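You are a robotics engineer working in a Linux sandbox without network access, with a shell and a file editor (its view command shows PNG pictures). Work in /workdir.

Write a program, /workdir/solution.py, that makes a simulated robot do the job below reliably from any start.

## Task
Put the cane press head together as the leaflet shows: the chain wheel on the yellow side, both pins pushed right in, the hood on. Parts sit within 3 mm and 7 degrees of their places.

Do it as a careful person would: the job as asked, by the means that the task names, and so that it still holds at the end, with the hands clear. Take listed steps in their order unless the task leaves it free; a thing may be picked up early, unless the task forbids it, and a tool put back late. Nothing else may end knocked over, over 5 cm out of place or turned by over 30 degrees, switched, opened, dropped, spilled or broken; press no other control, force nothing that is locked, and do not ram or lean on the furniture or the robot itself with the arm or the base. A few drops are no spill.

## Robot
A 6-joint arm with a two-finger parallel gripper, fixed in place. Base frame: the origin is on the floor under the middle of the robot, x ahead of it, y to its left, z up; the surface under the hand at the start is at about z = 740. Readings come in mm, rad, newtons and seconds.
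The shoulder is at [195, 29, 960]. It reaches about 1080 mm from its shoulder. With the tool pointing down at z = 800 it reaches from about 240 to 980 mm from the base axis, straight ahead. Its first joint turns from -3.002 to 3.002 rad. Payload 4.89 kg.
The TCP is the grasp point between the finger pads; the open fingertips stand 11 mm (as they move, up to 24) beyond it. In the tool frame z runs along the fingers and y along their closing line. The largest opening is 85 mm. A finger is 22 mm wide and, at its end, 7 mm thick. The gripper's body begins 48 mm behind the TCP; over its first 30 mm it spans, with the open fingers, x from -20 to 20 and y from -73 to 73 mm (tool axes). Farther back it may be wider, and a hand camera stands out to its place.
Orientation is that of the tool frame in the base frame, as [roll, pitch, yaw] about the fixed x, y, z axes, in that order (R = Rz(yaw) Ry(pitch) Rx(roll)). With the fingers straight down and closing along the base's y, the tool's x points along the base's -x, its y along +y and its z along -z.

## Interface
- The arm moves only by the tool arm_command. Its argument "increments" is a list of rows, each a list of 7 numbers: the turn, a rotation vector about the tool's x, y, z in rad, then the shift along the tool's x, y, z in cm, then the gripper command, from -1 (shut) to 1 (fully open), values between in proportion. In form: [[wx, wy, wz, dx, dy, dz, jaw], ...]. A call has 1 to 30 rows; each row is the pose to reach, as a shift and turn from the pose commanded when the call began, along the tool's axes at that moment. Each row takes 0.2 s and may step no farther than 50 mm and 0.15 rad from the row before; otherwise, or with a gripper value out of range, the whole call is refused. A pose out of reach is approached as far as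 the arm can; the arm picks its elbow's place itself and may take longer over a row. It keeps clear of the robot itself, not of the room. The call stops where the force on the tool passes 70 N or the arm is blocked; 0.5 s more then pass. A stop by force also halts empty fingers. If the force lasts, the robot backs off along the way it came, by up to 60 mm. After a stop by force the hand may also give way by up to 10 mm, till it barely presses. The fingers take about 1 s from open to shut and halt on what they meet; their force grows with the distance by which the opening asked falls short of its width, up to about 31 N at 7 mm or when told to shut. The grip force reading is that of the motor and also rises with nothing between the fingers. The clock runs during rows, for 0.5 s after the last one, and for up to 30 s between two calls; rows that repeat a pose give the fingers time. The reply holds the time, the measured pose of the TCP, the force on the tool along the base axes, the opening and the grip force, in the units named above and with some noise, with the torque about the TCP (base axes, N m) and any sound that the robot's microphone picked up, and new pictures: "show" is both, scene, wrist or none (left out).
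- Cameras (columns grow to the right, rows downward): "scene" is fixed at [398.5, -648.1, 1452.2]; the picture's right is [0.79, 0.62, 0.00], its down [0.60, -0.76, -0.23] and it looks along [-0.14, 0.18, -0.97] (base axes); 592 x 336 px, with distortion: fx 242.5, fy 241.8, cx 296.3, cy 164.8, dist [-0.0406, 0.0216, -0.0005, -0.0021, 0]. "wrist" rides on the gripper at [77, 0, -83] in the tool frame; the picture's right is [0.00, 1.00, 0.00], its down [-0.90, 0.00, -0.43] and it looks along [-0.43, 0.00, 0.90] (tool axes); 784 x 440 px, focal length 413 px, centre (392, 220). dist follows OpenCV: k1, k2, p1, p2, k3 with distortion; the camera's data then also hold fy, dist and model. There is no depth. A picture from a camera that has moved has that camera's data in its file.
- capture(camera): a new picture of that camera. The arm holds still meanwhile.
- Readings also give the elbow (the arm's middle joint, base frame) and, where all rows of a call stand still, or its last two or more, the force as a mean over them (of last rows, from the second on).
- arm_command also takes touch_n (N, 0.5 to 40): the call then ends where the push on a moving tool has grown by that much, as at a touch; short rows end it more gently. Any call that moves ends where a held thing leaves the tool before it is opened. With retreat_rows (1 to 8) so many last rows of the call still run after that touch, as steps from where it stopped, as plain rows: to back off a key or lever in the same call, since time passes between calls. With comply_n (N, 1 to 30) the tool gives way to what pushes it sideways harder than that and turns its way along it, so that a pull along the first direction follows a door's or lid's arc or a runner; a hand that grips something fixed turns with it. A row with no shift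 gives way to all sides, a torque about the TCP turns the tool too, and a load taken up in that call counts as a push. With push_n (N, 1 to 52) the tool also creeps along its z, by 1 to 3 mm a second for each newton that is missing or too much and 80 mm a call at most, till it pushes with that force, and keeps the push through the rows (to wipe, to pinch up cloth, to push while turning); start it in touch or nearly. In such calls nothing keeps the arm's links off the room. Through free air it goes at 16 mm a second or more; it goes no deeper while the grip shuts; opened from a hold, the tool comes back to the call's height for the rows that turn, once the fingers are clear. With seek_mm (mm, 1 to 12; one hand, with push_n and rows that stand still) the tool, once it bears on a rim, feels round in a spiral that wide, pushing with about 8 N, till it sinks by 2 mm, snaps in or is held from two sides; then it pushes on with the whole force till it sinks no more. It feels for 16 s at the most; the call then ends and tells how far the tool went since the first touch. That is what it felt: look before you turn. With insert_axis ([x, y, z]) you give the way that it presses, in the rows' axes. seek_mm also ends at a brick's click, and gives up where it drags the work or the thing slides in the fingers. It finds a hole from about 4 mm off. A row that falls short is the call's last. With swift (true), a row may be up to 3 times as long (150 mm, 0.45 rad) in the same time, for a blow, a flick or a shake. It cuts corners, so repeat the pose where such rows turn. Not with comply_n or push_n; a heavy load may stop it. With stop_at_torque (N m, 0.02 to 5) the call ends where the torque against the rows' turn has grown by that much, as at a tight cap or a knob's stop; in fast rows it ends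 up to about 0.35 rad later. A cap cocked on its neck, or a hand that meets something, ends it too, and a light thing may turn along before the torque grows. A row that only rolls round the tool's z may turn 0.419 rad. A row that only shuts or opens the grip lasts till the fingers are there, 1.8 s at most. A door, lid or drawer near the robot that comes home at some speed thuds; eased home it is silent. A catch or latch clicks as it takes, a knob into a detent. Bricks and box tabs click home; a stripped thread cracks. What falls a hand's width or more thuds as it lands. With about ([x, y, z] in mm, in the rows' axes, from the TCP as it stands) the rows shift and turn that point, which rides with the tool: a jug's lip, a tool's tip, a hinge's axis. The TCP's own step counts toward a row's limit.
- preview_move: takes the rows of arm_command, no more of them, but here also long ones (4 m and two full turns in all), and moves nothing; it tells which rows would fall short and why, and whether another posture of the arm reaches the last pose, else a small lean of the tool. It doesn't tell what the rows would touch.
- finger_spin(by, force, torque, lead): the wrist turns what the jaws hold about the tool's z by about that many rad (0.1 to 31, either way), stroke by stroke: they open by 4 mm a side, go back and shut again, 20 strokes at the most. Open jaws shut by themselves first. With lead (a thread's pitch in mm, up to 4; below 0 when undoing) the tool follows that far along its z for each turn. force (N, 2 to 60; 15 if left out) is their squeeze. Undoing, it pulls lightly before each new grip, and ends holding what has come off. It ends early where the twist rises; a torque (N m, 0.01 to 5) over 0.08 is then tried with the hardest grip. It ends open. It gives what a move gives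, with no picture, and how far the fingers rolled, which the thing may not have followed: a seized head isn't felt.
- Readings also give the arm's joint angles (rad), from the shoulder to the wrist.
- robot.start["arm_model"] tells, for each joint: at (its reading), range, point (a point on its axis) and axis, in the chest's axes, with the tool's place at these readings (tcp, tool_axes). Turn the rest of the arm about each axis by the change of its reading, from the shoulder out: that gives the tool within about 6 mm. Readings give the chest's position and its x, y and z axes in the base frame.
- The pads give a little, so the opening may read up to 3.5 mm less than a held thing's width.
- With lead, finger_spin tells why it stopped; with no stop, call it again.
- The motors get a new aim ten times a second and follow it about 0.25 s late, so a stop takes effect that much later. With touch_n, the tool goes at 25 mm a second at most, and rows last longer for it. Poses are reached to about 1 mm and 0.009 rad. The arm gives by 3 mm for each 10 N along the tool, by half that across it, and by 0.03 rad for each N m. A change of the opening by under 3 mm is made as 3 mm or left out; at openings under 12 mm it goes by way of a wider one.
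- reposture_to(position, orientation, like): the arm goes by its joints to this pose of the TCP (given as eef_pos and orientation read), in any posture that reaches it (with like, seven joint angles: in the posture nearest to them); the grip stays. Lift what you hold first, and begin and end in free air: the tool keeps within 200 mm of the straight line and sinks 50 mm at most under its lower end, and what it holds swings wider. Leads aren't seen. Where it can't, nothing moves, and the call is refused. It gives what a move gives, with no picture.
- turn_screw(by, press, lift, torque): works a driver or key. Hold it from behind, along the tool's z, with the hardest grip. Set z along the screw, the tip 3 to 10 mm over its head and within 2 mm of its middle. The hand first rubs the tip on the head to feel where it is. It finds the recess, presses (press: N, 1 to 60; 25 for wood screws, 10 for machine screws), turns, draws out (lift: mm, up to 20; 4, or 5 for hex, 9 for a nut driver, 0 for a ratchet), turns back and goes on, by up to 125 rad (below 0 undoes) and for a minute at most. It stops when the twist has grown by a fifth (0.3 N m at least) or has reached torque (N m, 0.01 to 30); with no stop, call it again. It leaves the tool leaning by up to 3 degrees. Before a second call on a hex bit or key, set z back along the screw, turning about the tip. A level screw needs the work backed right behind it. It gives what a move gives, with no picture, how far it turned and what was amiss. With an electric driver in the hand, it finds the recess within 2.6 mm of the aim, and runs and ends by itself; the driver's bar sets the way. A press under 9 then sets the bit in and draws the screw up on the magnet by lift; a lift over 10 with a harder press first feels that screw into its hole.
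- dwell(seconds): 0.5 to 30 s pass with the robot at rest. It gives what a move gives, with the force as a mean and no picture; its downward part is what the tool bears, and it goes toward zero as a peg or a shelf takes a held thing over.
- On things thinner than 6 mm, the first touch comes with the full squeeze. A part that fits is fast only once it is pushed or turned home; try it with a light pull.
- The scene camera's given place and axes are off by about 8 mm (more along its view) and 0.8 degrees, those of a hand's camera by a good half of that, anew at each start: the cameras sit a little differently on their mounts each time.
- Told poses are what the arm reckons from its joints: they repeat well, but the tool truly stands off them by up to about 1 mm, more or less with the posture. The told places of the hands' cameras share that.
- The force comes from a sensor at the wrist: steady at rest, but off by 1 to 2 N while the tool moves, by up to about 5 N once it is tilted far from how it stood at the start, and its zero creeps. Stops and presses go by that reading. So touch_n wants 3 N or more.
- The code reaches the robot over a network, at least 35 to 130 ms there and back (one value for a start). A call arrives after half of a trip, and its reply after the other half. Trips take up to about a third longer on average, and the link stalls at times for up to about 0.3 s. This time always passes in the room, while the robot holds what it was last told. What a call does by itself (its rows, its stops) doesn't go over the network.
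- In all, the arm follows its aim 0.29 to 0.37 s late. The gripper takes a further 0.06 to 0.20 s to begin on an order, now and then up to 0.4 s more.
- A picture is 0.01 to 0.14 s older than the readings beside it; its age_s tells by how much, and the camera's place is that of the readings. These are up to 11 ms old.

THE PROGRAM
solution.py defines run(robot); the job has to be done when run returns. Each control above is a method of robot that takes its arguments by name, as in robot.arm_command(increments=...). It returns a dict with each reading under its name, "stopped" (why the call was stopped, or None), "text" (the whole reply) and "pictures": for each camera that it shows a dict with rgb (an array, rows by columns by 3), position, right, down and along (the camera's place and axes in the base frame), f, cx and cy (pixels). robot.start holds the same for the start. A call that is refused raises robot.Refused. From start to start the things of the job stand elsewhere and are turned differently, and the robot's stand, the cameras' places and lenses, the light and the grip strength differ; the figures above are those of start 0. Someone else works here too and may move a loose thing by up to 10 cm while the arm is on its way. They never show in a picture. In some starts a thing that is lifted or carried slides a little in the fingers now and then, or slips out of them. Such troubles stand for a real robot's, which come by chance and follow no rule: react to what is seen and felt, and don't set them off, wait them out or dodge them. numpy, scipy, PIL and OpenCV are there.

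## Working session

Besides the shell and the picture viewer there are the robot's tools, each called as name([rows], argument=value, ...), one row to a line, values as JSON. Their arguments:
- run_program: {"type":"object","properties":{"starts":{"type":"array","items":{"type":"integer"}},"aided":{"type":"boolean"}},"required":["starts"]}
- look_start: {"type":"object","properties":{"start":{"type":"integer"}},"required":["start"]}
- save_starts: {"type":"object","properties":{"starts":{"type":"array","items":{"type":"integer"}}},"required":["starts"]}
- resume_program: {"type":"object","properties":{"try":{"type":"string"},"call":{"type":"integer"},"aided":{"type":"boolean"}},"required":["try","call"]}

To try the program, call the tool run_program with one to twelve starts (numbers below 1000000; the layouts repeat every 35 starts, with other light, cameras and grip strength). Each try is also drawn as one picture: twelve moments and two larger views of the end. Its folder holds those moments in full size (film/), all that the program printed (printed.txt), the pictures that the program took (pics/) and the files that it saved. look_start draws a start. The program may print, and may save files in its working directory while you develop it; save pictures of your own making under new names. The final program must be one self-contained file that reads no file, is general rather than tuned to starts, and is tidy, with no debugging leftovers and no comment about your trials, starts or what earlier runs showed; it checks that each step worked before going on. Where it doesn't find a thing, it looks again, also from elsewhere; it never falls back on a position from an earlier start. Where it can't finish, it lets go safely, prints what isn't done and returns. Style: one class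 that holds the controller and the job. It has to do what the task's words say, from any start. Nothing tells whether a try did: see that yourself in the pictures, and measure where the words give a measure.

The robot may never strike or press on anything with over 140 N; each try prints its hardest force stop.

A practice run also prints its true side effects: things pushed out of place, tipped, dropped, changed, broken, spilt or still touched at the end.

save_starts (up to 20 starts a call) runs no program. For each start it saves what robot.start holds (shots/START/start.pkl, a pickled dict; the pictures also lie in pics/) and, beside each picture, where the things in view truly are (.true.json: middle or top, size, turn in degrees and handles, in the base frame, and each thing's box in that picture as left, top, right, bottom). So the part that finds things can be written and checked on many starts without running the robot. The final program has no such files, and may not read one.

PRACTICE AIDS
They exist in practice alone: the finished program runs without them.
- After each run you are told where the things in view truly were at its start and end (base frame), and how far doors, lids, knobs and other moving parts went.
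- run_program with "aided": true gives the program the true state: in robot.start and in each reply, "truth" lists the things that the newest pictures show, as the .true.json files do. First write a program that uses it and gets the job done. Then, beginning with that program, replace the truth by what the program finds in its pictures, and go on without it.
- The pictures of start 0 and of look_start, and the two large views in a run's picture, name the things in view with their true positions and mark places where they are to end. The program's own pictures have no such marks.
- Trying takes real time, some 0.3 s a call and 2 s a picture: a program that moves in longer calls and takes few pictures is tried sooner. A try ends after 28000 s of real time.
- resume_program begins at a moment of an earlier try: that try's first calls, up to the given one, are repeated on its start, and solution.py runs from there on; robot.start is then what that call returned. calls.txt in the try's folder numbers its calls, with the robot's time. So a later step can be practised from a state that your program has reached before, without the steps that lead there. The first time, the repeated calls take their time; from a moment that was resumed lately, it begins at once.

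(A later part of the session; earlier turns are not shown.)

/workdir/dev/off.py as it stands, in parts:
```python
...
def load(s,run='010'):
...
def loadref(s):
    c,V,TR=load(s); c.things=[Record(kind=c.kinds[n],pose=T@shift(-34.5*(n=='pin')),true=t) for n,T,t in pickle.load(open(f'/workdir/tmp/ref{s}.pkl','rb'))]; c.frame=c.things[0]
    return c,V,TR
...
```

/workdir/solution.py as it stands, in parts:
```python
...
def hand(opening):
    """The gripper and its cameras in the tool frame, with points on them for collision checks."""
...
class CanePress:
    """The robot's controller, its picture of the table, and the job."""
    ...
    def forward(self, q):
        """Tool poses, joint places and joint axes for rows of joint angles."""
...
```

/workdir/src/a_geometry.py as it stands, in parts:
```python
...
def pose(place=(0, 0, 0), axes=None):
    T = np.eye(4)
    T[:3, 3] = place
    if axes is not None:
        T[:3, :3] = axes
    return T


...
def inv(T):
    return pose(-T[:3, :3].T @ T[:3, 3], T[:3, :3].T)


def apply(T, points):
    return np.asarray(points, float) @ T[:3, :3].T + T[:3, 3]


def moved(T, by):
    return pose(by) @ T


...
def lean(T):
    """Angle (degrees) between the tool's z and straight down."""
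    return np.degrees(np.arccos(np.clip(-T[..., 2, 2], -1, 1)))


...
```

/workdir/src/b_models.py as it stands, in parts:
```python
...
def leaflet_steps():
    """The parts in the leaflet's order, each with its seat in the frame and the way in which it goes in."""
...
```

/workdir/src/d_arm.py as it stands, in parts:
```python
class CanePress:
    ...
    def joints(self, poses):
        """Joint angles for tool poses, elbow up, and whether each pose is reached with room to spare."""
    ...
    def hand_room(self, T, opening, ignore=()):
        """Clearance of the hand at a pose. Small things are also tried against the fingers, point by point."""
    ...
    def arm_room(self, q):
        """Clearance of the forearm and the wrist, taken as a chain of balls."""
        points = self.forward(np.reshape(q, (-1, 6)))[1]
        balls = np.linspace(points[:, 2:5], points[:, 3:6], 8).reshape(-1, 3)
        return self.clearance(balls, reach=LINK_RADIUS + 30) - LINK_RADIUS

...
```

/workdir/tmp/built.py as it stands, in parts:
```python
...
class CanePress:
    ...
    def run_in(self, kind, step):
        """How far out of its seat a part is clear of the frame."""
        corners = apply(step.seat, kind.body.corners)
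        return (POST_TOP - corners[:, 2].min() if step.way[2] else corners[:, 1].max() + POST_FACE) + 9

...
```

```bash
cd /workdir; cat src/e_vision.py src/f_plan.py
```

```text
    # ---------------------------------------------------------------------------------------- seeing

    def make_view(self, picture):
        rgb = np.asarray(picture["rgb"], np.float32)
        view = Record(told=told_camera(picture), f=picture["f"], centre=np.array([picture["cx"], picture["cy"]]) - 0.5)
        if np.any(picture.get("dist", 0)):
            lens = np.array([[view.f, 0, view.centre[0]], [0, picture.get("fy", view.f), view.centre[1]], [0, 0, 1]])
            square = np.array([[view.f, 0, view.centre[0]], [0, view.f, view.centre[1]], [0, 0, 1]])
            rgb = cv2.undistort(rgb, lens, np.array(picture["dist"], float), None, square)
        view.rgb, view.smooth = rgb, cv2.GaussianBlur(rgb, (0, 0), 0.7)
        view.masks, view.fingers = colour_masks(rgb, self.table_tint), round(self.width())
        return view

    def look(self):
        return self.make_view(self.robot.capture(camera="wrist")["pictures"]["wrist"])

    def camera(self, view):
        return view.told @ self.mount_error

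    def project(self, view, points):
        return pixels(view, apply(inv(self.camera(view)), points))

    def evidence(self, view, colour, ignore=()):
        """Where the colour shows and no known thing accounts for it, and which pixels can tell at all."""
        image, to_camera = view.masks[colour].copy(), inv(self.camera(view))
        blank = draw(view, hand(view.fingers).pieces, inv(self.mount @ self.mount_error), 7)
        for thing in self.others(ignore):
            covered = draw(view, thing.kind.body.pieces, to_camera @ thing.pose, 1)
            if thing is self.frame and colour in ("pale", "dark", "red"):
                covered &= (image < 0) | draw(view, [LETTERING], to_camera @ thing.pose)
            blank |= covered
        if self.table_edge is not None and colour != "paper":
            image[~draw(view, [np.insert(self.table_edge, 2, z, axis=1) for z in (self.table_z,)], to_camera)] = 0
        image[blank] = 0
        return image, (~blank).astype(np.float32)

    def others(self, ignore):
        """The known things that can stand in the way of a look."""
        return [t for t in self.things if t.kind.name != "board" and not any(t is other for other in ignore)]

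    def mosaic(self, views, images, centre, radius, height):
        """A level grid, 4 mm a cell, and the share of the views that show the colour at each cell."""
        ticks = np.arange(-radius, radius + 1, 4.0)
        cells = np.dstack([*np.meshgrid(ticks + centre[0], ticks + centre[1]), np.full((len(ticks),) * 2, height)])
        total, weight = 0, 0.3
        for view, (image, known) in zip(views, images):
            uv = self.project(view, cells)
            total, weight = total + sample(np.maximum(image, 0), uv), weight + sample(known, uv)
        return cells, total / weight

    def on_table(self, place, margin=8):
        return self.table_edge is None or cv2.pointPolygonTest(self.table_edge, (place[0], place[1]), True) > margin

    def ground(self, place):
        """The height of what lies under a place: a board or the table."""
        boards = [thing for thing in self.things if thing.kind.name == "board"]
        above = np.r_[place[:2], self.table_z + BOARD_TOP / 2][None]
        return self.table_z + BOARD_TOP * any(distance(b.kind.body, apply(inv(b.pose), above))[0] < 0 for b in boards)

    def stood(self, kind, place, attitude):
        """The pose of a thing with this attitude that stands on the ground at a place."""
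        return moved(attitude, (*place[:2], self.ground(place) - apply(attitude, kind.body.corners)[:, 2].min()))

    def candidates(self, kind, views, images, centre, radius, count):
        """Places where a blob of the kind's main colour and size stands out from its surroundings."""
        piece = kind.patches[0][1]
        width = np.sqrt(np.prod(np.ptp(piece, axis=0)[:2])) / 4
        height = self.table_z + (22 if kind.size < FIXTURE_SIZE else BOARD_TOP)
        cells, mean = self.mosaic(views, images, centre, radius + 3 * width, height)
        blob = cv2.GaussianBlur(mean, (0, 0), 0.3 * width)
        score = blob - 0.6 * cv2.GaussianBlur(mean, (0, 0), 0.9 * width)
        peaks = (score == cv2.dilate(score, np.ones((int(width) | 1,) * 2, np.uint8))) & (score > 0.08)
        places = cells[peaks][np.argsort(-score[peaks])]
        return [p for p in places if self.on_table(p) and np.linalg.norm((p - centre)[:2]) < radius * 1.42][:count]

    @staticmethod
    def coverage(patches, T, sheets, layer=0):
        """The evidence for the patches' colours inside their silhouettes; with layer 1, the most there could be."""
        return sum(sum_inside(images[colour][layer], outline(view, apply(to_camera @ T, piece)))
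                   for view, to_camera, images in sheets for colour, piece in patches)

    def colour_match(self, kind, T, sheets):
        """How well the least convincing of the kind's colours shows where it should, from -1 to 1."""
        groups = [[patch for patch in kind.patches if patch[0] == colour] for colour in sheets[0][2]]
        return min(self.coverage(group, T, sheets) / (self.coverage(group, T, sheets, 1) + 50) for group in groups)

    def polish(self, kind, T, sheets, steps=(0.25, 0.12, 0.05)):
        """Shifts and turns a pose until its silhouettes gather the most colour."""
        best = self.coverage(kind.patches, T, sheets)
        moves = np.diag([1, 1, 0, 0, 0, 3 / kind.size])[[0, 1, 5]]
        for size in np.array(steps) * kind.size ** 0.75:
            for _ in range(6):
                before = best
                for move in np.vstack([moves, -moves]):
                    score = self.coverage(kind.patches, nudged(T, move * size), sheets)
                    if score > best:
                        best, T = score, nudged(T, move * size)
                if best == before:
                    break
        return T

    def edge_rows(self, kind, T, view, reach, blockers):
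        """Measures the model's edges in a view: offsets, weights, lengths, and slopes for the pose and the mount."""
        body, camera = kind.body, self.camera(view)
        M = inv(camera) @ T
        index = visible_edges(body, inv(M)[:3, 3])
        points = apply(M, body.point[index])
        uv = pixels(view, points)
        shown = (points[:, 2] > 20) & ((uv > reach + 2) & (uv < np.array(view.rgb.shape[1::-1]) - reach - 3)).all(1)
        gripper = hand(view.fingers), camera @ inv(self.mount @ self.mount_error), 2.0
        for other, S, grow in [gripper] + blockers:
            if shown.any():
                shown[shown] = ~hides(other, apply(inv(S) @ camera, points[shown]), apply(inv(S), camera[:3, 3]), grow)
        if not shown.any():
            return np.zeros((0, 15))
        index, points, uv = index[shown], points[shown], uv[shown]
        tangent = pixels(view, points + body.step[index] @ M[:3, :3].T) - uv
        normal = unit(tangent)[:, ::-1] * (1, -1)
        offset, clear = find_edges(view, uv, normal, reach)
        slope = np.c_[normal, -(normal * points[:, :2]).sum(1) / points[:, 2]] * view.f / points[:, 2:]
        push = slope @ camera[:3, :3].T
        return np.c_[offset, clear, np.linalg.norm(tangent, axis=1), push, np.cross(body.point[index] @ T[:3, :3].T, push),
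                     -slope, -np.cross(points, slope)]

    def blockers(self, T, size, views, ignore):
        """The known things that may hide something at this pose."""
        near = []
        eyes = [self.camera(view)[:3, 3] for view in views]
        for thing in self.others(ignore):
            middle, *local = apply(inv(thing.pose), [T[:3, 3], *eyes])
            if any(hides(thing.kind.body, middle[None], eye, size * 0.6)[0] for eye in local):
                near.append((thing.kind.body, thing.pose, -0.3))
        return near

    def fit(self, kind, T, views, reaches, leeway=None, ignore=(), axes=np.eye(3), calibrate=False):
        """Fits a model's edges to the views. The leeway (mm and degrees, along axes) holds it near where it began."""
        leeway = leeway or ((30, 30, 0.3, 0.01, 0.01, 10) if kind.size > FIXTURE_SIZE else (6, 6, 4, 15, 15, 15))
        stiffness = np.zeros((12, 12))
        both = np.kron(np.eye(2), axes)
        stiffness[:6, :6] = both @ np.diag((np.array(leeway) * DEGREES) ** -2.0) @ both.T
        stiffness[6:, 6:] = np.diag((np.array([5, 5, 5, 1, 1, 1]) * DEGREES * (1 if calibrate else 1e-6)) ** -2.0)
        start, blockers = T, self.blockers(T, kind.size, views, ignore)
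        for reach in reaches:
            rows = np.vstack([self.edge_rows(kind, T, view, reach, blockers) for view in views])
            offset, clear, length, J = rows[:, 0], rows[:, 1], rows[:, 2], rows[:, 3:]
            strain = np.r_[T[:3, 3] - start[:3, 3], untwist(T @ inv(start))[3:], untwist(self.mount_error) * calibrate]
            step = np.zeros(12)
            for scale in (0.8, 0.5, 0.35, 0.3):
                weight = clear * np.minimum(length / 5, 1) / (1 + ((offset - J @ step) / (scale * reach)) ** 2) ** 2
                step = np.linalg.solve(J.T @ (J * weight[:, None]) + stiffness, J.T @ (weight * offset) - stiffness @ strain)
            T = nudged(T, step[:6])
            if calibrate:
                self.mount_error = self.mount_error @ twist(step[6:])
        matched = length @ (clear * np.exp(-((offset - J @ step) / 0.7) ** 2))
        return Record(kind=kind, pose=T, support=matched / max(length.sum(), 1), length=length.sum(),
                      score=matched - 0.2 * length.sum())

    def sheets(self, kind, views, ignore=()):
        colours = {colour for colour, _ in kind.patches}
        return [(view, inv(self.camera(view)), {c: self.evidence(view, c, ignore) for c in colours}) for view in views]

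    def identify(self, kind, sheets, place, ignore=(), tries=50, yaws=range(0, 360, 15)):
        """The pose that best explains what shows near a place as a thing of this kind."""
        around = place + box(-1, 1, -1, 1, 0, 0) * kind.size / 4
        shown = [sample(images[kind.patches[0][0]][1], self.project(view, around)[None]).sum() for view, _, images in sheets]
        sheets = [sheets[k] for k in np.argsort(shown)[::-1][:8 if kind.size > FIXTURE_SIZE else 4] if shown[k] > 0]
        if not sheets:
            return None

        def ranked(poses):
            return sorted(poses, key=lambda T: -self.coverage(kind.patches, T, sheets))

        views, blocky = [sheet[0] for sheet in sheets], len(kind.rests) > 1
        tilts = kind.tilts if blocky else kind.tilts[:1]
        attitudes = distinct([turn(Z, yaw) @ tilt @ rest for rest in kind.rests for tilt in tilts for yaw in yaws], kind, 999, 2)
        starts = ranked(moved(self.stood(kind, place, A), Z * lift) for A in attitudes for lift in kind.lifts)
        first = self.polish(kind, starts[0], sheets)
        if self.colour_match(kind, first, sheets) < -0.1 and blocky:
            return None
        starts = ranked(moved(T, (first - starts[0])[:3, 3] * (1, 1, 0)) for T in starts)
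        if blocky:
            starts = [self.polish(kind, T, sheets, (0.1,)) for T in starts[:tries]]
        else:
            starts = ranked(self.polish(kind, T, sheets) for T in starts[:3] + distinct(starts, kind, 4, 25)[1:])
            starts = starts + [starts[0] @ tilt for tilt in kind.tilts[1:]]
        scale = max(1.0, min(view.f / np.linalg.norm(self.camera(view)[:3, 3] - place) for view in views))
        reaches = np.array([14, 10, 6, 4] if kind.size > FIXTURE_SIZE else [5.5, 4, 2.5]) * scale
        fits = [self.fit(kind, T, views[:9 if kind.size > FIXTURE_SIZE else 3], reaches.round(), ignore=ignore) for T in starts]
        starts = distinct([found.pose for found in sorted(fits, key=lambda found: -found.score)], kind, 5, 6)
        starts += [starts[0] @ turn(X, 180)] * (len(kind.rests) > 1)
        fits = [self.fit(kind, T, views, (4, 3, 2, 2, 1.5), ignore=ignore) for T in starts]
        for found in fits:
            found.match = self.colour_match(kind, found.pose, sheets)
            found.merit = found.score / (max(other.length for other in fits) + 3 * kind.size * scale) + 0.3 * found.match
        return max(fits, key=lambda found: found.merit)

    def locate(self, kind, views, centre, radius, wanted=1, ignore=(), tries=30):
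        """Up to so many things of this kind near a place, the most convincing first."""
        sheets, fits = self.sheets(kind, views, ignore), []
        for place in self.candidates(kind, views, [s[2][kind.patches[0][0]] for s in sheets], centre, radius, wanted + 3):
            found = self.identify(kind, sheets, place, ignore, tries)
            if found and found.merit > FAINT and not self.overlaps(found, self.others(ignore)):
                rivals = [other for other in fits if self.overlaps(found, [other])]
                if all(found.merit > other.merit for other in rivals):
                    fits = [other for other in fits if not any(other is rival for rival in rivals)] + [found]
            if sum(found.merit > CONVINCING for found in fits) >= wanted:
                break
        return sorted(fits, key=lambda found: -found.merit)[:wanted]

    @staticmethod
    def overlaps(thing, others):
        core = apply(thing.pose, thing.kind.skin * 0.6)
        return any(distance(other.kind.body, apply(inv(other.pose), core)).min() < 0 for other in others
                   if other.kind.name != "stand" and (thing.kind.name != "board" or other.kind.name == "board"))

    def find_table(self, views):
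        cells, share = self.mosaic(views, [self.evidence(v, "table") for v in views], self.frame.pose[:3, 3], 720, self.table_z)
        inside = cv2.morphologyEx((share > 0.6).astype(np.uint8), cv2.MORPH_OPEN, np.ones((5, 5), np.uint8))
        self.table_edge = cv2.convexHull(cells[inside > 0][:, :2].astype(np.float32))[:, 0]

    # -------------------------------------------------------------------------------------- planning

    def reachable(self, paths):
        """For each list of tool poses: whether the arm reaches them all, and its joints at the first."""
        paths = np.array(paths).reshape(len(paths), -1, 4, 4)
        q, reached = self.joints(paths)
        return reached.reshape(len(paths), -1).all(1), q[::paths.shape[1]]

    @staticmethod
    def cramp(room):
        return max(0.0, 7 - room) ** 2 / 12

    def grip_option(self, thing, T, grip, q):
        """How wide to open for a grip at a tool pose, and what it costs; None if there is no room for it."""
        if self.arm_room(q) < 10:
            return None
        closed = min(self.hand_room(S, grip.width, [thing]) for S in (T, moved(T, 15 * Z), moved(T, 30 * Z)))
        options = []
        for extra, cost in ((16, 0.0), (9, 0.8)) if closed > WORK_ROOM else ():
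            opening = max(grip.width + extra, 13)
            room = min(closed, *(self.hand_room(T @ shift(z=-back), opening, [thing]) for back in (0, 15, 30, BACK_OFF)))
            if room > WORK_ROOM:
                cost += grip.cost + self.cramp(room) + lean(T) / 30 + abs(q[5] - q[0]) / 8
                options.append(Record(grip=grip, opening=opening, cost=cost))
            if room > 6:
                break
        return min(options, key=lambda option: option.cost, default=None)

    @staticmethod
    def visit(T):
        return [T, T @ shift(z=-BACK_OFF), moved(T, 30 * Z)]

    def ways_to_pick(self, thing):
        """The grips that the hand can take on a thing where it lies, the best first."""
        grips_ = [grip for grip in thing.kind.grips if lean(thing.pose @ grip.pose) < 62]
        reached, q = self.reachable([self.visit(thing.pose @ grip.pose) for grip in grips_])
        options = [self.grip_option(thing, thing.pose @ grip.pose, grip, joints)
                   for grip, ok, joints in zip(grips_, reached, q) if ok]
        return sorted(filter(None, options), key=lambda option: option.cost)

    def run_in(self, kind, step):
        """How far out of its seat a part is clear of the frame."""
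        corners = apply(step.seat, kind.body.corners)
        return (POST_TOP - corners[:, 2].min() if step.way[2] else corners[:, 1].max() + POST_FACE) + 9

    def seat_option(self, thing, step, T, width, least_room=WORK_ROOM):
        """How far short of the seated tool pose T the hand has to let go, and what that costs; None if it can't."""
        out = -self.frame.pose[:3, :3] @ step.way
        run_in, last = self.run_in(thing.kind, step), 12.0
        reached, q = self.reachable([[moved(T, out * d) for d in (0, run_in / 2, run_in + 10)]])
        if not reached[0] or self.arm_room(q[0]) < 10:
            return None
        rooms, short = [], run_in
        while short > 0:
            lower = max(0, short - max(1.5, min(last - 2, 8)))
            last = min(self.hand_room(moved(T, out * lower), w, [thing]) for w in (width, width + 9))
            if last < (3.5 if thing.kind.slide else least_room):
                break
            rooms, short = rooms + [last], lower
        if short > thing.kind.slide or run_in - short < 35:
            return None
        room = min(rooms) if not short else np.percentile(rooms, 40)
        return Record(short=short, cost=self.cramp(room) + short / 25 + lean(T) / 15 + abs(q[0, 5] - q[0, 0]) / 8)

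    def plan_direct(self, thing, step, picks):
        """The best way from where the part lies straight into its seat, or None."""
        spins = [turn(X, angle) for angle in range(-40, 41, 5)] if thing.kind.spins else [np.eye(4)]
        seats = [step.seat @ S @ spin for S in thing.kind.symmetry for spin in spins]
        pairs = [(pick.cost + lean(seat @ pick.grip.pose) / 15, pick, seat) for pick in picks for seat in seats
                 if lean(seat @ pick.grip.pose) < 37]
        best = None
        for least, pick, seat in sorted(pairs, key=lambda pair: pair[0])[:250]:
            if best and least > best.cost - 0.3 - best.short / 25:
                break
            option = self.seat_option(thing, step, self.frame.pose @ seat @ pick.grip.pose, pick.grip.width)
            if option and (best is None or pick.cost + option.cost < best.cost):
                best = Record(pick=pick, seat=seat, cost=pick.cost + option.cost, short=option.short)
        return best

    def free_spots(self, thing):
        """Level places within easy reach where a part can be put down, the roomiest first."""
        grid = np.mgrid[-520:521:20, -320:201:20, 0:1].reshape(3, -1).T
        places = np.array([p for p in apply(self.frame.pose, grid)
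                           if self.on_table(p, 30 + thing.kind.size / 2) and 420 < np.linalg.norm(p[:2]) < 850])
        room = np.full(len(places), 130.0)
        for other in self.things:
            if other is not thing:
                near = np.min([np.linalg.norm((places - p)[:, :2], axis=1) for p in apply(other.pose, other.kind.skin[::3])], axis=0)
                if other.kind.name == "board":
                    local = np.abs(apply(inv(other.pose), places)[:, :2]) - other.kind.body.high[:2]
                    near = np.where(np.abs(local.max(1)) > thing.kind.size / 2 + 12, 130, 0)
                room = np.minimum(room, near * (0.7 if other.kind.size > FIXTURE_SIZE and other.kind.name != "board" else 1))
        spots = []
        for k in np.argsort(np.linalg.norm(places - thing.pose[:3, 3], axis=1) / 25 - room):
            if room[k] > thing.kind.size / 2 + 12 and len(spots) < 5 and all(np.linalg.norm(places[k] - s) > 70 for s in spots):
                spots.append(places[k])
        return spots

    def plan_rest(self, thing, picks):
        """A pick and a free spot that leave the part as upright as can be, its top or its side to the robot."""
        kind = thing.kind
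        spins = [turn(X, angle) for angle in (0, 20, -20)] if kind.spins else [np.eye(4)]
        tail = kind.tilts[-1] if kind.name == "pin" else np.eye(4)
        rests = [tail @ rest @ S @ spin for rest in kind.rests for S in kind.symmetry for spin in spins]
        options = []
        for rank, spot in enumerate(self.free_spots(thing)):
            out = self.outward(spot)
            for rest, yaw in itertools.product(rests, range(0, 360, 30)):
                P = self.stood(kind, spot, turn(Z, yaw) @ rest)
                top = max((P @ kind.symmetry)[:, :3, 2], key=lambda axis: axis[2] - 0.1 * axis @ out)
                upset = 0 if kind.spins else round(1 - top[2])
                awkward = 1 + top @ out if upset == 1 else abs(P[:3, 0] @ out) / 2
                options += [(20 * upset + 2 * awkward + rank / 2 + pick.cost + lean(P @ pick.grip.pose) / 30, pick, P)
                            for pick in picks[:40] if lean(P @ pick.grip.pose) < 62]
        options = sorted(options, key=lambda option: option[0])
        for start in range(0, len(options), 100):
            batch = options[start:start + 100]
            reached, q = self.reachable([self.visit(P @ pick.grip.pose) for _, pick, P in batch])
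            for (_, pick, P), ok, joints in zip(batch, reached, q):
                option = ok and self.grip_option(thing, P @ pick.grip.pose, pick.grip, joints)
                if option:
                    return Record(pick=pick, rest=P, opening=option.opening)
        return None
```

```bash
cd /workdir; cat dev/off.py tmp/p1.py tmp/v4.py dev/fake.py
```

```text
# offline helpers
import pickle,sys,time,os
import numpy as np,cv2
src=''.join(open('/workdir/src/'+f).read() for f in sorted(os.listdir('/workdir/src')) if f.endswith('.py'))
open('/workdir/tmp/built.py','w').write(src)
sys.path.insert(0,'/workdir/tmp')
from built import *
import built
NAMES={'cane press frame':'frame','juice pan':'pan','locking pin':'pin','roller hood':'hood','cane press head leaflet':'leaflet','cane bearing board':'board','cane roller board':'board'}
def truths(lists):
    out={}
    for L in lists:
        for t in L:
            n=NAMES.get(t['name'],t['name'])
            if not any(np.linalg.norm(np.subtract(t['centre'],o['centre']))<3 for o in out.get(n,[])): out.setdefault(n,[]).append(t)
    return out
def overlay(c,view,things=None,k=1):
    im=cv2.resize(np.clip(view.rgb[...,::-1],0,255).astype(np.uint8),None,fx=k,fy=k,interpolation=cv2.INTER_CUBIC)
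    for t in (things or c.things):
        M=inv(c.camera(view))@t.pose; b=t.kind.body; i=visible_edges(b,inv(M)[:3,3])
        A=apply(M,b.point[i]-b.step[i]*.3);B=apply(M,b.point[i]+b.step[i]*.3); ok=A[:,2]>20
        for a,b_ in zip(pixels(view,A[ok]),pixels(view,B[ok])):
            if abs(a).max()<3000: cv2.line(im,tuple((((a+.5)*k-.5)*16).astype(int).tolist()),tuple((((b_+.5)*k-.5)*16).astype(int).tolist()),(255,0,255),1,cv2.LINE_AA,4)
    return im
def crop(c,view,t,size=200,things=None,half=None,plain=False):
    uv=c.project(view,apply(t.pose,t.kind.body.corners)); m=(uv.min(0)+uv.max(0))/2; h=half or np.ptp(uv,axis=0).max()*.65
    k=size/2/h
    v=Record(**vars(view)); A=np.array([[k,0,size/2-k*m[0]],[0,k,size/2-k*m[1]]])
    v.rgb=255*(np.clip(cv2.warpAffine(view.rgb,A,(size,size),flags=cv2.INTER_CUBIC),0,255)/255)**.75; v.f=view.f*k; v.centre=view.centre*k+A[:,2]
    if plain: return v.rgb[...,::-1].astype(np.uint8).copy()
    return overlay(c,v,things or [t])
def grid(ims,cols,path):
    ims=list(ims)
    while len(ims)%cols: ims.append(ims[0]*0)
    cv2.imwrite(path,np.vstack([np.hstack(ims[i:i+cols]) for i in range(0,len(ims),cols)]))
def label(im,s):
    cv2.putText(im,str(s),(3,14),0,.45,(0,0,0),3); cv2.putText(im,str(s),(3,14),0,.45,(0,255,255),1); return im
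def load(s,run='010'):
    d=pickle.load(open(f'/workdir/runs/{run}_start{s}/log.pkl','rb'))
    c=CanePress(Record(start=d['start'])); TR=truths([e['truth'] for e in d['log']])
    l=np.log(cv2.GaussianBlur(d['log'][3]['pic']['rgb'].astype(np.float32),(0,0),1)+4)
    u=l[...,0]-l[...,1]; v=l[...,2]-l[...,1]; m=(v-u>0.2)&(v>-0.05)&(l[...,1]>4.2); c.table_tint=(np.median(u[m]),np.median(v[m]))
    V=[c.make_view(e['pic']) for e in d['log']]
    K=c.kinds['frame']; tr=TR['frame'][0]
    f=c.locate(K,V[1:4],np.array(tr["centre"]),100)[0]
    f=c.fit(K,f.pose,V[1:4],(12,8,6,4,3,2,2,1.5,1.5),(30,30,10,.01,.01,10),calibrate=True)
    f=c.fit(K,f.pose,V[1:],(3,2,2,1.5,1.5),(30,30,10,.01,.01,10),calibrate=True)
    c.frame=f; c.things=[f]; c.table_z=f.pose[2,3]
    return c,V,TR
def err(f,TR):
    L=TR.get(f.kind.name)
    if not L: return 'no truth'
    P=apply(f.pose,f.kind.body.corners); m=apply(f.pose,(f.kind.body.low+f.kind.body.high)/2)
    t=min(L,key=lambda t:np.linalg.norm(m-t['centre']))
    up=np.abs(f.pose[2,:3]).argmax()
    return '%s up=%s%s %.0f° (true tilt %s)'%(np.round(m-t['centre']).astype(int),'+-'[int(f.pose[2,up]<0)],'xyz'[up],np.degrees(np.arccos(min(1,abs(f.pose[2,up])))),t['tilt'])
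def loadref(s):
    c,V,TR=load(s); c.things=[Record(kind=c.kinds[n],pose=T@shift(-34.5*(n=='pin')),true=t) for n,T,t in pickle.load(open(f'/workdir/tmp/ref{s}.pkl','rb'))]; c.frame=c.things[0]
    return c,V,TR
def seen(c,v,t,m=25):
    uv=c.project(v,t.pose[:3,3]); return ((uv>m)&(uv<np.array([784,440])-m)).all() and not (uv[1]>270 and abs(uv[0]-392)>110)
def referr(f,ref):
    L=[t for t in ref if t.kind.name==f.kind.name]
    if not L: return 999,999,None
    t=min(L,key=lambda t:gap(t.pose,f.pose)[0])
    if f.kind.name in('pin','drive roller','plain roller'):
        d=f.pose[:3,0]@t.pose[:3,0]; a=np.degrees(np.arccos(min(1,abs(d) if f.kind.name[:2]=='pl' else d)))
    else: a=min(gap(t.pose@S,f.pose)[1] for S in f.kind.symmetry)
    return gap(t.pose,f.pose)[0],a,t
sys_path=__import__('sys').path.insert(0,'/workdir/dev')
from off import *
def upright_spin(T):
    return tool_pose(T[:3,3],unit(np.cross(Z,T[:3,0])),np.cross(T[:3,0],unit(np.cross(Z,T[:3,0]))))
for s in map(int,sys.argv[1:]):
    c,V,TR=loadref(s); c.find_table(V[1:]); out=[]
    for t in list(c.things):
        if t.kind.spins: t.pose=upright_spin(t.pose); c.things.append(Record(kind=t.kind.stand,pose=t.pose))
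        t.seat=None
    t00=time.time()
    for step in leaflet_steps():
        L=[t for t in c.things if t.kind.name==step.name and getattr(t,'seat',None) is None]
        if not L: out.append(step.name+' unseen'); continue
        t=L[0]; txt=step.name[:3]
        for k in range(4):
            picks=c.ways_to_pick(t); p=picks and c.plan_direct(t,step,picks)
            if p: txt+=' %.1f(%d/%d%s)'%(p.cost,lean(t.pose@p.pick.grip.pose),lean(p.seat@p.pick.grip.pose),' d%d'%p.short if p.short else ''); break
            r=picks and c.plan_rest(t,picks)
            if not r: txt+=' FAIL(%d picks r=%d)'%(len(picks),np.linalg.norm(t.pose[:2,3]-c.arm.point[0,:2])); break
            txt+=' [R %.1f %d/%d]'%(r.pick.cost,lean(t.pose@r.pick.grip.pose),lean(r.rest@r.pick.grip.pose)); t.pose=r.rest
            if t.kind.spins: t.pose=upright_spin(t.pose)
        t.seat=step.seat; t.pose=c.frame.pose@step.seat; out.append(txt)
    print(s,'|'.join(out),round(time.time()-t00),flush=True)
sys_path=__import__('sys').path.insert(0,'/workdir/dev')
from off import *
for s in map(int,sys.argv[1:]):
    c,V,TR=loadref(s); ref=c.things; c.things=ref[:1]; t0=time.time(); V=V[1:]
    c.find_table(V); F=c.frame.pose
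    K=c.kinds['leaflet']; sh=c.sheets(K,V)
    f=max([c.identify(K,sh,apply(F,(x,270,0)),yaws=np.degrees(np.arctan2(F[1,0],F[0,0]))+np.arange(-45,46,15)) for x in (-80,80)],key=lambda f:f.merit); c.things.append(f)
    print(s,'leaflet %.0f %.0f'%referr(f,ref)[:2]); lo=[];hi=[]
    for name,n in [('board',2),('hood',1),('drive roller',1),('plain roller',1),('pan',1),('pin',2),('nylon bearing',2),('cap bearing',2),('bronze bearing',2)]:
        L=c.locate(c.kinds[name],V,F[:3,3],560,count=n+3)
        for i,f in enumerate(L[:n+1]):
            d,a,t=referr(f,ref)
            if (i<n and (d>2.5 or a>4)) or (i==n and len(L)>n and f.merit>L[n-1].merit-.2): print('  ',name,i,'%.1f mm %.0f° sup %.2f match %.2f merit %.2f'%(d,a,f.support,f.match,f.merit),np.round(apply(inv(F),f.pose[:3,3])))
            (lo if i<n else hi).append(round(float(f.merit),2))
        if len(L)<n: print('   MISSING',name)
        c.things+=L[:n]
    print('   min true',min(lo),'max false',max(hi+[0]),'time',round(time.time()-t0))
# kinematic stand-in for the robot, to catch crashes before spending a real try
import pickle,json,numpy as np
from scipy.spatial.transform import Rotation as Rot
class Refused(Exception): pass
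class Fake:
    Refused=Refused
    def __init__(s,n):
        s.start=pickle.load(open(f'/workdir/shots/{n}/start.pkl','rb')); s.start['truth']=json.load(open(f'/workdir/shots/{n}/pics/000_scene.true.json'))['things']
        s.p=np.array(s.start['eef_pos']); s.R=Rot.from_euler('xyz',s.start['orientation']); s.t=0; s.o=85.; s.calls=0
    def rep(s): return dict(eef_pos=list(s.p),orientation=list(s.R.as_euler('xyz')),stopped=None,opening=s.o,time=round(s.t,1),force=[0,0,0],text='')
    def arm_command(s,increments,**k):
        a=np.array(increments); assert 1<=len(a)<=30; d=np.diff(np.vstack([np.zeros(7),a]),axis=0)
        assert np.linalg.norm(d[:,:3],axis=1).max()<=0.15 and np.linalg.norm(d[:,3:6],axis=1).max()<=5,(np.linalg.norm(d[:,:3],axis=1).max(),np.linalg.norm(d[:,3:6],axis=1).max())
        assert np.abs(a[:,6]).max()<=1
        s.p=s.p+s.R.apply(a[-1,3:6]*10); s.R=s.R*Rot.from_rotvec(a[-1,:3]); s.o=(a[-1,6]+1)*42.5; s.calls+=1
        s.t+=0.6+(np.maximum(0.2,np.linalg.norm(d[:,3:6],axis=1)/2.5).sum() if 'touch_n' in k else 0.2*len(a)); return s.rep()
    def capture(s,camera): return dict(pictures=s.start['pictures'],truth=[])
```

```bash
cd /workdir; export OMP_NUM_THREADS=1 OPENBLAS_NUM_THREADS=1; cat > tmp/p2.py <<'E'
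sys_path=__import__('sys').path.insert(0,'/workdir/dev')
from off import *
c,V,TR=loadref(4); c.things=c.things[:2]
steps=leaflet_steps()
for step in steps:
    K=c.kinds[step.name]; t=Record(kind=K,pose=None)
    if step.name in('pan','bronze bearing','drive roller','pin','hood'):
        print(step.name,'run_in',c.run_in(K,step)); n=0
        for g in K.grips:
          for S in K.symmetry:
            T=c.frame.pose@step.seat@S@g.pose
            if lean(T)<(1 if step.name!='pin' else 13) and g.cost<0.7 and n<14:
                out=-c.frame.pose[:3,:3]@step.way; n+=1
                q,ok=c.joints([moved(T,out*d) for d in (0,80,160)])
                print('  ',np.round(apply(inv(c.frame.pose),T[:3,3])),np.round(c.frame.pose[:3,:3].T@T[:3,0],1),ok.all(),round(c.arm_room(q[0])),[ (round(c.hand_room(moved(T,out*d),g.width),1),round(c.hand_room(moved(T,out*d),g.width+9),1)) for d in (0,10,20,30,45,60,80)].__repr__().replace('np.float64',''))
    t.pose=c.frame.pose@step.seat; c.things.append(t)
E
python tmp/p2.py
```

```text
pan run_in 163.0
   [ 0.  0. 40.] [-1. -0.  0.] True -8 [((-5.0), (-5.0)), ((-5.0), (-5.0)), ((-5.0), (-5.0)), ((-5.0), (-5.0)), ((3.1), (3.1)), (12.0, 12.0), (12.0, 12.0)]
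   [ 0.  0. 40.] [ 1.  0. -0.] True -8 [((-5.0), (-5.0)), ((-5.0), (-5.0)), ((-5.0), (-5.0)), ((-5.0), (-5.0)), ((3.1), (3.1)), (12.0, 12.0), (12.0, 12.0)]
   [ 0.  0. 40.] [ 1.  0. -0.] True -8 [((-5.0), (-5.0)), ((-5.0), (-5.0)), ((-5.0), (-5.0)), ((-5.0), (-5.0)), ((3.1), (3.1)), (12.0, 12.0), (12.0, 12.0)]
   [ 0.  0. 40.] [-1. -0.  0.] True -8 [((-5.0), (-5.0)), ((-5.0), (-5.0)), ((-5.0), (-5.0)), ((-5.0), (-5.0)), ((3.1), (3.1)), (12.0, 12.0), (12.0, 12.0)]
   [-0. -0. 44.] [-1. -0.  0.] True -6 [((-5.0), (-5.0)), ((-5.0), (-5.0)), ((-5.0), (-5.0)), ((-5.0), (-5.0)), ((7.1), (7.1)), (12.0, 12.0), (12.0, 12.0)]
   [-0. -0. 44.] [ 1.  0. -0.] True -6 [((-5.0), (-5.0)), ((-5.0), (-5.0)), ((-5.0), (-5.0)), ((-5.0), (-5.0)), ((7.1), (7.1)), (12.0, 12.0), (12.0, 12.0)]
   [-0. -0. 44.] [ 1.  0. -0.] True -6 [((-5.0), (-5.0)), ((-5.0), (-5.0)), ((-5.0), (-5.0)), ((-5.0), (-5.0)), ((7.1), (7.1)), (12.0, 12.0), (12.0, 12.0)]
   [-0. -0. 44.] [-1. -0.  0.] True -6 [((-5.0), (-5.0)), ((-5.0), (-5.0)), ((-5.0), (-5.0)), ((-5.0), (-5.0)), ((7.1), (7.1)), (12.0, 12.0), (12.0, 12.0)]
   [ 8. -0. 40.] [-1. -0.  0.] True -15 [((-7.0), (-7.0)), ((-7.0), (-7.0)), ((-7.0), (-7.0)), ((-7.0), (-7.0)), ((3.1), (3.1)), (12.0, 12.0), (12.0, 12.0)]
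   [-8.  0. 40.] [ 1.  0. -0.] True -15 [((-7.0), (-7.0)), ((-7.0), (-7.0)), ((-7.0), (-7.0)), ((-7.0), (-7.0)), ((3.1), (3.1)), (12.0, 12.0), (12.0, 12.0)]
   [ 8. -0. 40.] [ 1.  0. -0.] True -15 [((3.0), (3.0)), ((3.0), (3.0)), ((3.0), (3.0)), ((3.0), (3.0)), ((7.1), (7.1)), (12.0, 12.0), (12.0, 12.0)]
   [-8.  0. 40.] [-1. -0.  0.] True -15 [((3.0), (3.0)), ((3.0), (3.0)), ((3.0), (3.0)), ((3.0), (3.0)), ((7.1), (7.1)), (12.0, 12.0), (12.0, 12.0)]
   [-8.  0. 40.] [-1. -0.  0.] True -15 [((3.0), (3.0)), ((3.0), (3.0)), ((3.0), (3.0)), ((3.0), (3.0)), ((7.1), (7.1)), (12.0, 12.0), (12.0, 12.0)]
   [ 8. -0. 40.] [ 1.  0. -0.] True -15 [((3.0), (3.0)), ((3.0), (3.0)), ((3.0), (3.0)), ((3.0), (3.0)), ((7.1), (7.1)), (12.0, 12.0), (12.0, 12.0)]
bronze bearing run_in 137.0
   [60. -0. 72.] [ 0.  1. -0.] True -12 [((-6.0), (-6.0)), ((-6.0), (-6.0)), ((-6.0), (-6.0)), ((-6.0), (-6.0)), ((-0.7), (-0.7)), ((4.1), (7.4)), ((5.0), (9.5))]
   [60. -0. 72.] [-0. -1.  0.] True -12 [((-6.0), (-6.0)), ((-6.0), (-6.0)), ((-6.0), (-6.0)), ((-6.0), (-6.0)), ((-0.7), (-0.7)), ((4.1), (7.4)), ((5.0), (9.5))]
   [60. -0. 72.] [-0. -1.  0.] True -12 [((-6.0), (-6.0)), ((-6.0), (-6.0)), ((-6.0), (-6.0)), ((-6.0), (-6.0)), ((-0.7), (-0.7)), ((4.1), (7.4)), ((5.0), (9.5))]
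   [60. -0. 72.] [ 0.  1. -0.] True -12 [((-6.0), (-6.0)), ((-6.0), (-6.0)), ((-6.0), (-6.0)), ((-6.0), (-6.0)), ((-0.7), (-0.7)), ((4.1), (7.4)), ((5.0), (9.5))]
   [60. -0. 76.] [ 0.  1. -0.] True -8 [((-6.0), (-6.0)), ((-6.0), (-6.0)), ((-6.0), (-6.0)), ((-6.0), (-6.0)), ((2.8), (2.8)), ((4.8), (7.8)), ((5.0), (9.5))]
   [60. -0. 76.] [-0. -1.  0.] True -8 [((-6.0), (-6.0)), ((-6.0), (-6.0)), ((-6.0), (-6.0)), ((-6.0), (-6.0)), ((2.8), (2.8)), ((4.8), (7.8)), ((5.0), (9.5))]
   [60. -0. 76.] [-0. -1.  0.] True -8 [((-6.0), (-6.0)), ((-6.0), (-6.0)), ((-6.0), (-6.0)), ((-6.0), (-6.0)), ((2.8), (2.8)), ((4.8), (7.8)), ((5.0), (9.5))]
   [60. -0. 76.] [ 0.  1. -0.] True -8 [((-6.0), (-6.0)), ((-6.0), (-6.0)), ((-6.0), (-6.0)), ((-6.0), (-6.0)), ((2.8), (2.8)), ((4.8), (7.8)), ((5.0), (9.5))]
bronze bearing run_in 137.0
   [-60.   0.  72.] [ 0.  1. -0.] True -12 [((-6.0), (-6.0)), ((-6.0), (-6.0)), ((-6.0), (-6.0)), ((-6.0), (-6.0)), ((-0.7), (-0.7)), ((4.1), (7.4)), ((5.0), (9.5))]
   [-60.   0.  72.] [-0. -1.  0.] True -12 [((-6.0), (-6.0)), ((-6.0), (-6.0)), ((-6.0), (-6.0)), ((-6.0), (-6.0)), ((-0.7), (-0.7)), ((4.1), (7.4)), ((5.0), (9.5))]
   [-60.   0.  72.] [-0. -1.  0.] True -12 [((-6.0), (-6.0)), ((-6.0), (-6.0)), ((-6.0), (-6.0)), ((-6.0), (-6.0)), ((-0.7), (-0.7)), ((4.1), (7.4)), ((5.0), (9.5))]
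   [-60.   0.  72.] [ 0.  1. -0.] True -12 [((-6.0), (-6.0)), ((-6.0), (-6.0)), ((-6.0), (-6.0)), ((-6.0), (-6.0)), ((-0.7), (-0.7)), ((4.1), (7.4)), ((5.0), (9.5))]
   [-60.  -0.  76.] [ 0.  1. -0.] True -8 [((-6.0), (-6.0)), ((-6.0), (-6.0)), ((-6.0), (-6.0)), ((-6.0), (-6.0)), ((2.8), (2.8)), ((4.8), (7.8)), ((5.0), (9.5))]
   [-60.  -0.  76.] [-0. -1.  0.] True -8 [((-6.0), (-6.0)), ((-6.0), (-6.0)), ((-6.0), (-6.0)), ((-6.0), (-6.0)), ((2.8), (2.8)), ((4.8), (7.8)), ((5.0), (9.5))]
   [-60.  -0.  76.] [-0. -1.  0.] True -8 [((-6.0), (-6.0)), ((-6.0), (-6.0)), ((-6.0), (-6.0)), ((-6.0), (-6.0)), ((2.8), (2.8)), ((4.8), (7.8)), ((5.0), (9.5))]
   [-60.  -0.  76.] [ 0.  1. -0.] True -8 [((-6.0), (-6.0)), ((-6.0), (-6.0)), ((-6.0), (-6.0)), ((-6.0), (-6.0)), ((2.8), (2.8)), ((4.8), (7.8)), ((5.0), (9.5))]
drive roller run_in 135.12889722747622
   [-0. -0. 71.] [-1. -0.  0.] True 13 [((-5.0), (-5.0)), ((-1.4), (-1.4)), ((8.6), (8.6)), (12.0, 12.0), (12.0, 12.0), (12.0, 12.0), (12.0, 12.0)]
   [-0. -0. 71.] [ 1.  0. -0.] True 13 [((-5.0), (-5.0)), ((-1.4), (-1.4)), ((8.6), (8.6)), (12.0, 12.0), (12.0, 12.0), (12.0, 12.0), (12.0, 12.0)]
   [ 0.  0. 75.] [-1. -0.  0.] True 15 [((-5.0), (-5.0)), ((2.6), (2.6)), (12.0, 12.0), (12.0, 12.0), (12.0, 12.0), (12.0, 12.0), (12.0, 12.0)]
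   [ 0.  0. 75.] [ 1.  0. -0.] True 15 [((-5.0), (-5.0)), ((2.6), (2.6)), (12.0, 12.0), (12.0, 12.0), (12.0, 12.0), (12.0, 12.0), (12.0, 12.0)]
   [ 9. -0. 71.] [ 1.  0. -0.] True 6 [((4.0), (4.0)), ((4.7), (4.7)), ((11.7), (11.7)), (12.0, 12.0), (12.0, 12.0), (12.0, 12.0), (12.0, 12.0)]
   [-9. -0. 71.] [-1. -0.  0.] True 6 [((4.0), (4.0)), ((4.7), (4.7)), ((11.7), (11.7)), (12.0, 12.0), (12.0, 12.0), (12.0, 12.0), (12.0, 12.0)]
   [11.  0. 71.] [ 1.  0. -0.] True 5 [((6.0), (6.0)), ((6.1), (6.1)), (12.0, 12.0), (12.0, 12.0), (12.0, 12.0), (12.0, 12.0), (12.0, 12.0)]
   [-11.  -0.  71.] [-1. -0.  0.] True 5 [((6.0), (6.0)), ((6.1), (6.1)), (12.0, 12.0), (12.0, 12.0), (12.0, 12.0), (12.0, 12.0), (12.0, 12.0)]
pin run_in 78.0
   [ 60. -42. 158.] [-0. -1.  0.] True 30 [((2.0), (6.5)), ((9.8), (11.0)), (12.0, 12.0), (12.0, 12.0), (12.0, 12.0), (12.0, 12.0), (12.0, 12.0)]
   [ 60. -47. 158.] [-0.  -1.  -0.2] True 30 [((2.0), (6.5)), ((11.0), (11.1)), (12.0, 12.0), (12.0, 12.0), (12.0, 12.0), (12.0, 12.0), (12.0, 12.0)]
   [ 60. -42. 162.] [-0. -1.  0.] True 30 [((2.0), (6.5)), ((11.0), (11.0)), (12.0, 12.0), (12.0, 12.0), (12.0, 12.0), (12.0, 12.0), (12.0, 12.0)]
   [ 60. -47. 161.] [-0.  -1.  -0.2] True 30 [((2.0), (6.5)), ((11.0), (11.1)), (12.0, 12.0), (12.0, 12.0), (12.0, 12.0), (12.0, 12.0), (12.0, 12.0)]
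pin run_in 78.0
   [-60. -42. 158.] [-0. -1.  0.] True 30 [((2.0), (6.5)), ((9.8), (11.0)), (12.0, 12.0), (12.0, 12.0), (12.0, 12.0), (12.0, 12.0), (12.0, 12.0)]
   [-60. -47. 158.] [-0.  -1.  -0.2] True 30 [((2.0), (6.5)), ((11.0), (11.1)), (12.0, 12.0), (12.0, 12.0), (12.0, 12.0), (12.0, 12.0), (12.0, 12.0)]
   [-60. -42. 162.] [-0. -1.  0.] True 30 [((2.0), (6.5)), ((11.0), (11.0)), (12.0, 12.0), (12.0, 12.0), (12.0, 12.0), (12.0, 12.0), (12.0, 12.0)]
   [-60. -47. 161.] [-0.  -1.  -0.2] True 30 [((2.0), (6.5)), ((11.0), (11.1)), (12.0, 12.0), (12.0, 12.0), (12.0, 12.0), (12.0, 12.0), (12.0, 12.0)]
hood run_in 17.0
   [  0.   0. 199.] [ 0.  1. -0.] True 30 [(12.0, 12.0), (12.0, 12.0), (12.0, 12.0), (12.0, 12.0), (12.0, 12.0), (12.0, 12.0), (12.0, 12.0)]
   [  0.   0. 199.] [-0. -1.  0.] True 30 [(12.0, 12.0), (12.0, 12.0), (12.0, 12.0), (12.0, 12.0), (12.0, 12.0), (12.0, 12.0), (12.0, 12.0)]
   [  0.   0. 199.] [-0. -1.  0.] True 30 [(12.0, 12.0), (12.0, 12.0), (12.0, 12.0), (12.0, 12.0), (12.0, 12.0), (12.0, 12.0), (12.0, 12.0)]
   [  0.   0. 199.] [ 0.  1. -0.] True 30 [(12.0, 12.0), (12.0, 12.0), (12.0, 12.0), (12.0, 12.0), (12.0, 12.0), (12.0, 12.0), (12.0, 12.0)]
   [  0.   0. 199.] [-0.5  0.9 -0. ] True 30 [(12.0, 12.0), (12.0, 12.0), (12.0, 12.0), (12.0, 12.0), (12.0, 12.0), (12.0, 12.0), (12.0, 12.0)]
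   [  0.   0. 199.] [ 0.5 -0.9  0. ] True 30 [(12.0, 12.0), (12.0, 12.0), (12.0, 12.0), (12.0, 12.0), (12.0, 12.0), (12.0, 12.0), (12.0, 12.0)]
   [  0.   0. 199.] [ 0.5 -0.9  0. ] True 30 [(12.0, 12.0), (12.0, 12.0), (12.0, 12.0), (12.0, 12.0), (12.0, 12.0), (12.0, 12.0), (12.0, 12.0)]
   [  0.   0. 199.] [-0.5  0.9 -0. ] True 30 [(12.0, 12.0), (12.0, 12.0), (12.0, 12.0), (12.0, 12.0), (12.0, 12.0), (12.0, 12.0), (12.0, 12.0)]
   [  0.   0. 199.] [-0.9  0.5 -0. ] True 30 [(12.0, 12.0), (12.0, 12.0), (12.0, 12.0), (12.0, 12.0), (12.0, 12.0), (12.0, 12.0), (12.0, 12.0)]
   [  0.   0. 199.] [ 0.9 -0.5  0. ] True 30 [(12.0, 12.0), (12.0, 12.0), (12.0, 12.0), (12.0, 12.0), (12.0, 12.0), (12.0, 12.0), (12.0, 12.0)]
   [  0.   0. 199.] [ 0.9 -0.5  0. ] True 30 [(12.0, 12.0), (12.0, 12.0), (12.0, 12.0), (12.0, 12.0), (12.0, 12.0), (12.0, 12.0), (12.0, 12.0)]
   [  0.   0. 199.] [-0.9  0.5 -0. ] True 30 [(12.0, 12.0), (12.0, 12.0), (12.0, 12.0), (12.0, 12.0), (12.0, 12.0), (12.0, 12.0), (12.0, 12.0)]
   [  0.   0. 199.] [-1. -0.  0.] True 30 [(12.0, 12.0), (12.0, 12.0), (12.0, 12.0), (12.0, 12.0), (12.0, 12.0), (12.0, 12.0), (12.0, 12.0)]
   [  0.   0. 199.] [ 1.  0. -0.] True 30 [(12.0, 12.0), (12.0, 12.0), (12.0, 12.0), (12.0, 12.0), (12.0, 12.0), (12.0, 12.0), (12.0, 12.0)]
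```

```bash
cd /workdir; tail -n 45 solution.py; export OMP_NUM_THREADS=1 OPENBLAS_NUM_THREADS=1; cat > tmp/p2.py <<'E'
sys_path=__import__('sys').path.insert(0,'/workdir/dev')
from off import *
d=pickle.load(open('shots/0/start.pkl','rb')); c=CanePress(Record(start=d))
T,p,a=c.forward(c.joints([c.aim])[0]); print(np.round(apply(inv(T[0]),p[0]))); print(len(hand(40).skin), {k:(len(v.skin),len(v.grips)) for k,v in c.kinds.items()})
print(d.keys())
E
python tmp/p2.py; cat runs/010_start3/calls.txt | head -30
```

```text
                    break
            if best is None or spare > best[0]:
                best = spare, q
            if spare >= 0:
                break
        if best[0] < -10:
            raise RuntimeError("no clear way for the arm")
        if not self.follow(list(self.forward(best[1])[0][:-1]) + [T, T]):
            raise RuntimeError("the arm was stopped on its way")

    def viewpoint(self, target, range_, slant=0.0, roll=0.0):
        """A tool pose from which the camera looks at the target, leaning outwards at least by slant."""
        out = self.outward(target)
        side = np.cross(Z, out)
        options = []
        for extra, further in itertools.product(range(0, 45, 7), (0, 60)):
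            T = turn(side, -slant - extra) @ tool_pose((0, 0, 0), side, -Z) @ turn(Z, roll)
            camera = T @ self.mount
            options.append(moved(T, target - camera[:3, 2] * (range_ + further) - camera[:3, 3]))
        for T, q, reached in zip(options, *self.joints(options)):
            if reached and self.room(T) > TRAVEL_ROOM and self.arm_room(q) > TRAVEL_ROOM:
                return T
        return None


TABLE_GUESS=740.; LINK_RADIUS=60.; TRAVEL_ROOM=20.
def told_camera(p): return pose(p['position'],Rotation.from_matrix(np.c_[p['right'],p['down'],p['along']]).as_matrix())
import pickle,time
def run(robot):
    c=CanePress(robot); log=[]; T=robot.start['truth']
    f=[t for t in T if t['name']=='cane press frame'][0]
    F=pose((*f['centre'][:2],740))@turn(Z,f['yaw'])
    c.things=[Record(body=solid(frame_pieces()),pose=F),Record(body=solid([box(-300,300,170,400,0,265)]),pose=F)]
    def shot(tag,*a,**k):
        t0=time.process_time()
        P=c.viewpoint(*a,**k)
        if P is None: print('no view',tag); return
        c.travel(P); r=robot.capture(camera='wrist')
        print(tag,c.reply['time'],np.round(untwist(inv(P)@c.measured())*[1,1,1,57,57,57],1),round(float(lean(P))),round(time.process_time()-t0,2))
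        log.append(dict(tag=tag,pic=r['pictures']['wrist'],opening=c.reply['opening'],truth=r['truth']))
    b=c.outward(c.aim[:3,3]); shot('scan',b*720+[60,0,740],600,slant=-10)
    o=apply(F,(0,0,80))
    for s,r in [(0,70),(35,0),(0,-70)]: shot('cal',o,330,slant=s,roll=r)
    for x,y in [(270,-120),(250,80),(-30,-130),(-50,120),(-330,110),(-330,-120)]: shot('survey',apply(F,(x,y,0)),400,slant=-10)
    pickle.dump(dict(start=robot.start,log=log),open('log.pkl','wb'))
[[ 229.  436.  103.]
 [  94.  464.  103.]
 [ 224.  447. -322.]
 [ 145.   72. -242.]
 [  21.   98. -242.]
 [  -0.    0. -142.]]
2369 {'frame': (4108, 0), 'leaflet': (1971, 0), 'board': (1162, 0), 'hood': (1796, 84), 'drive roller': (1432, 306), 'plain roller': (1251, 306), 'pan': (653, 228), 'pin': (227, 50), 'nylon bearing': (575, 264), 'cap bearing': (493, 264), 'bronze bearing': (371, 264)}
dict_keys(['stopped', 'text', 'time', 'eef_pos', 'orientation', 'force', 'ft_torque', 'opening', 'finger_force', 'joint angles', 'elbow', 'chest position', 'chest axes', 'pictures', 'arm_model'])
1 2.0 s arm_command
2 2.0 s capture
3 5.8 s arm_command
4 5.8 s capture
5 9.2 s arm_command
6 9.2 s capture
7 12.6 s arm_command
8 12.6 s capture
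9 16.2 s arm_command
10 16.2 s capture
11 18.4 s arm_command
12 18.4 s capture
13 20.8 s arm_command
14 20.8 s capture
15 22.9 s arm_command
16 23.0 s capture
17 25.4 s arm_command
18 25.4 s capture
19 27.6 s arm_command
20 27.6 s capture
```

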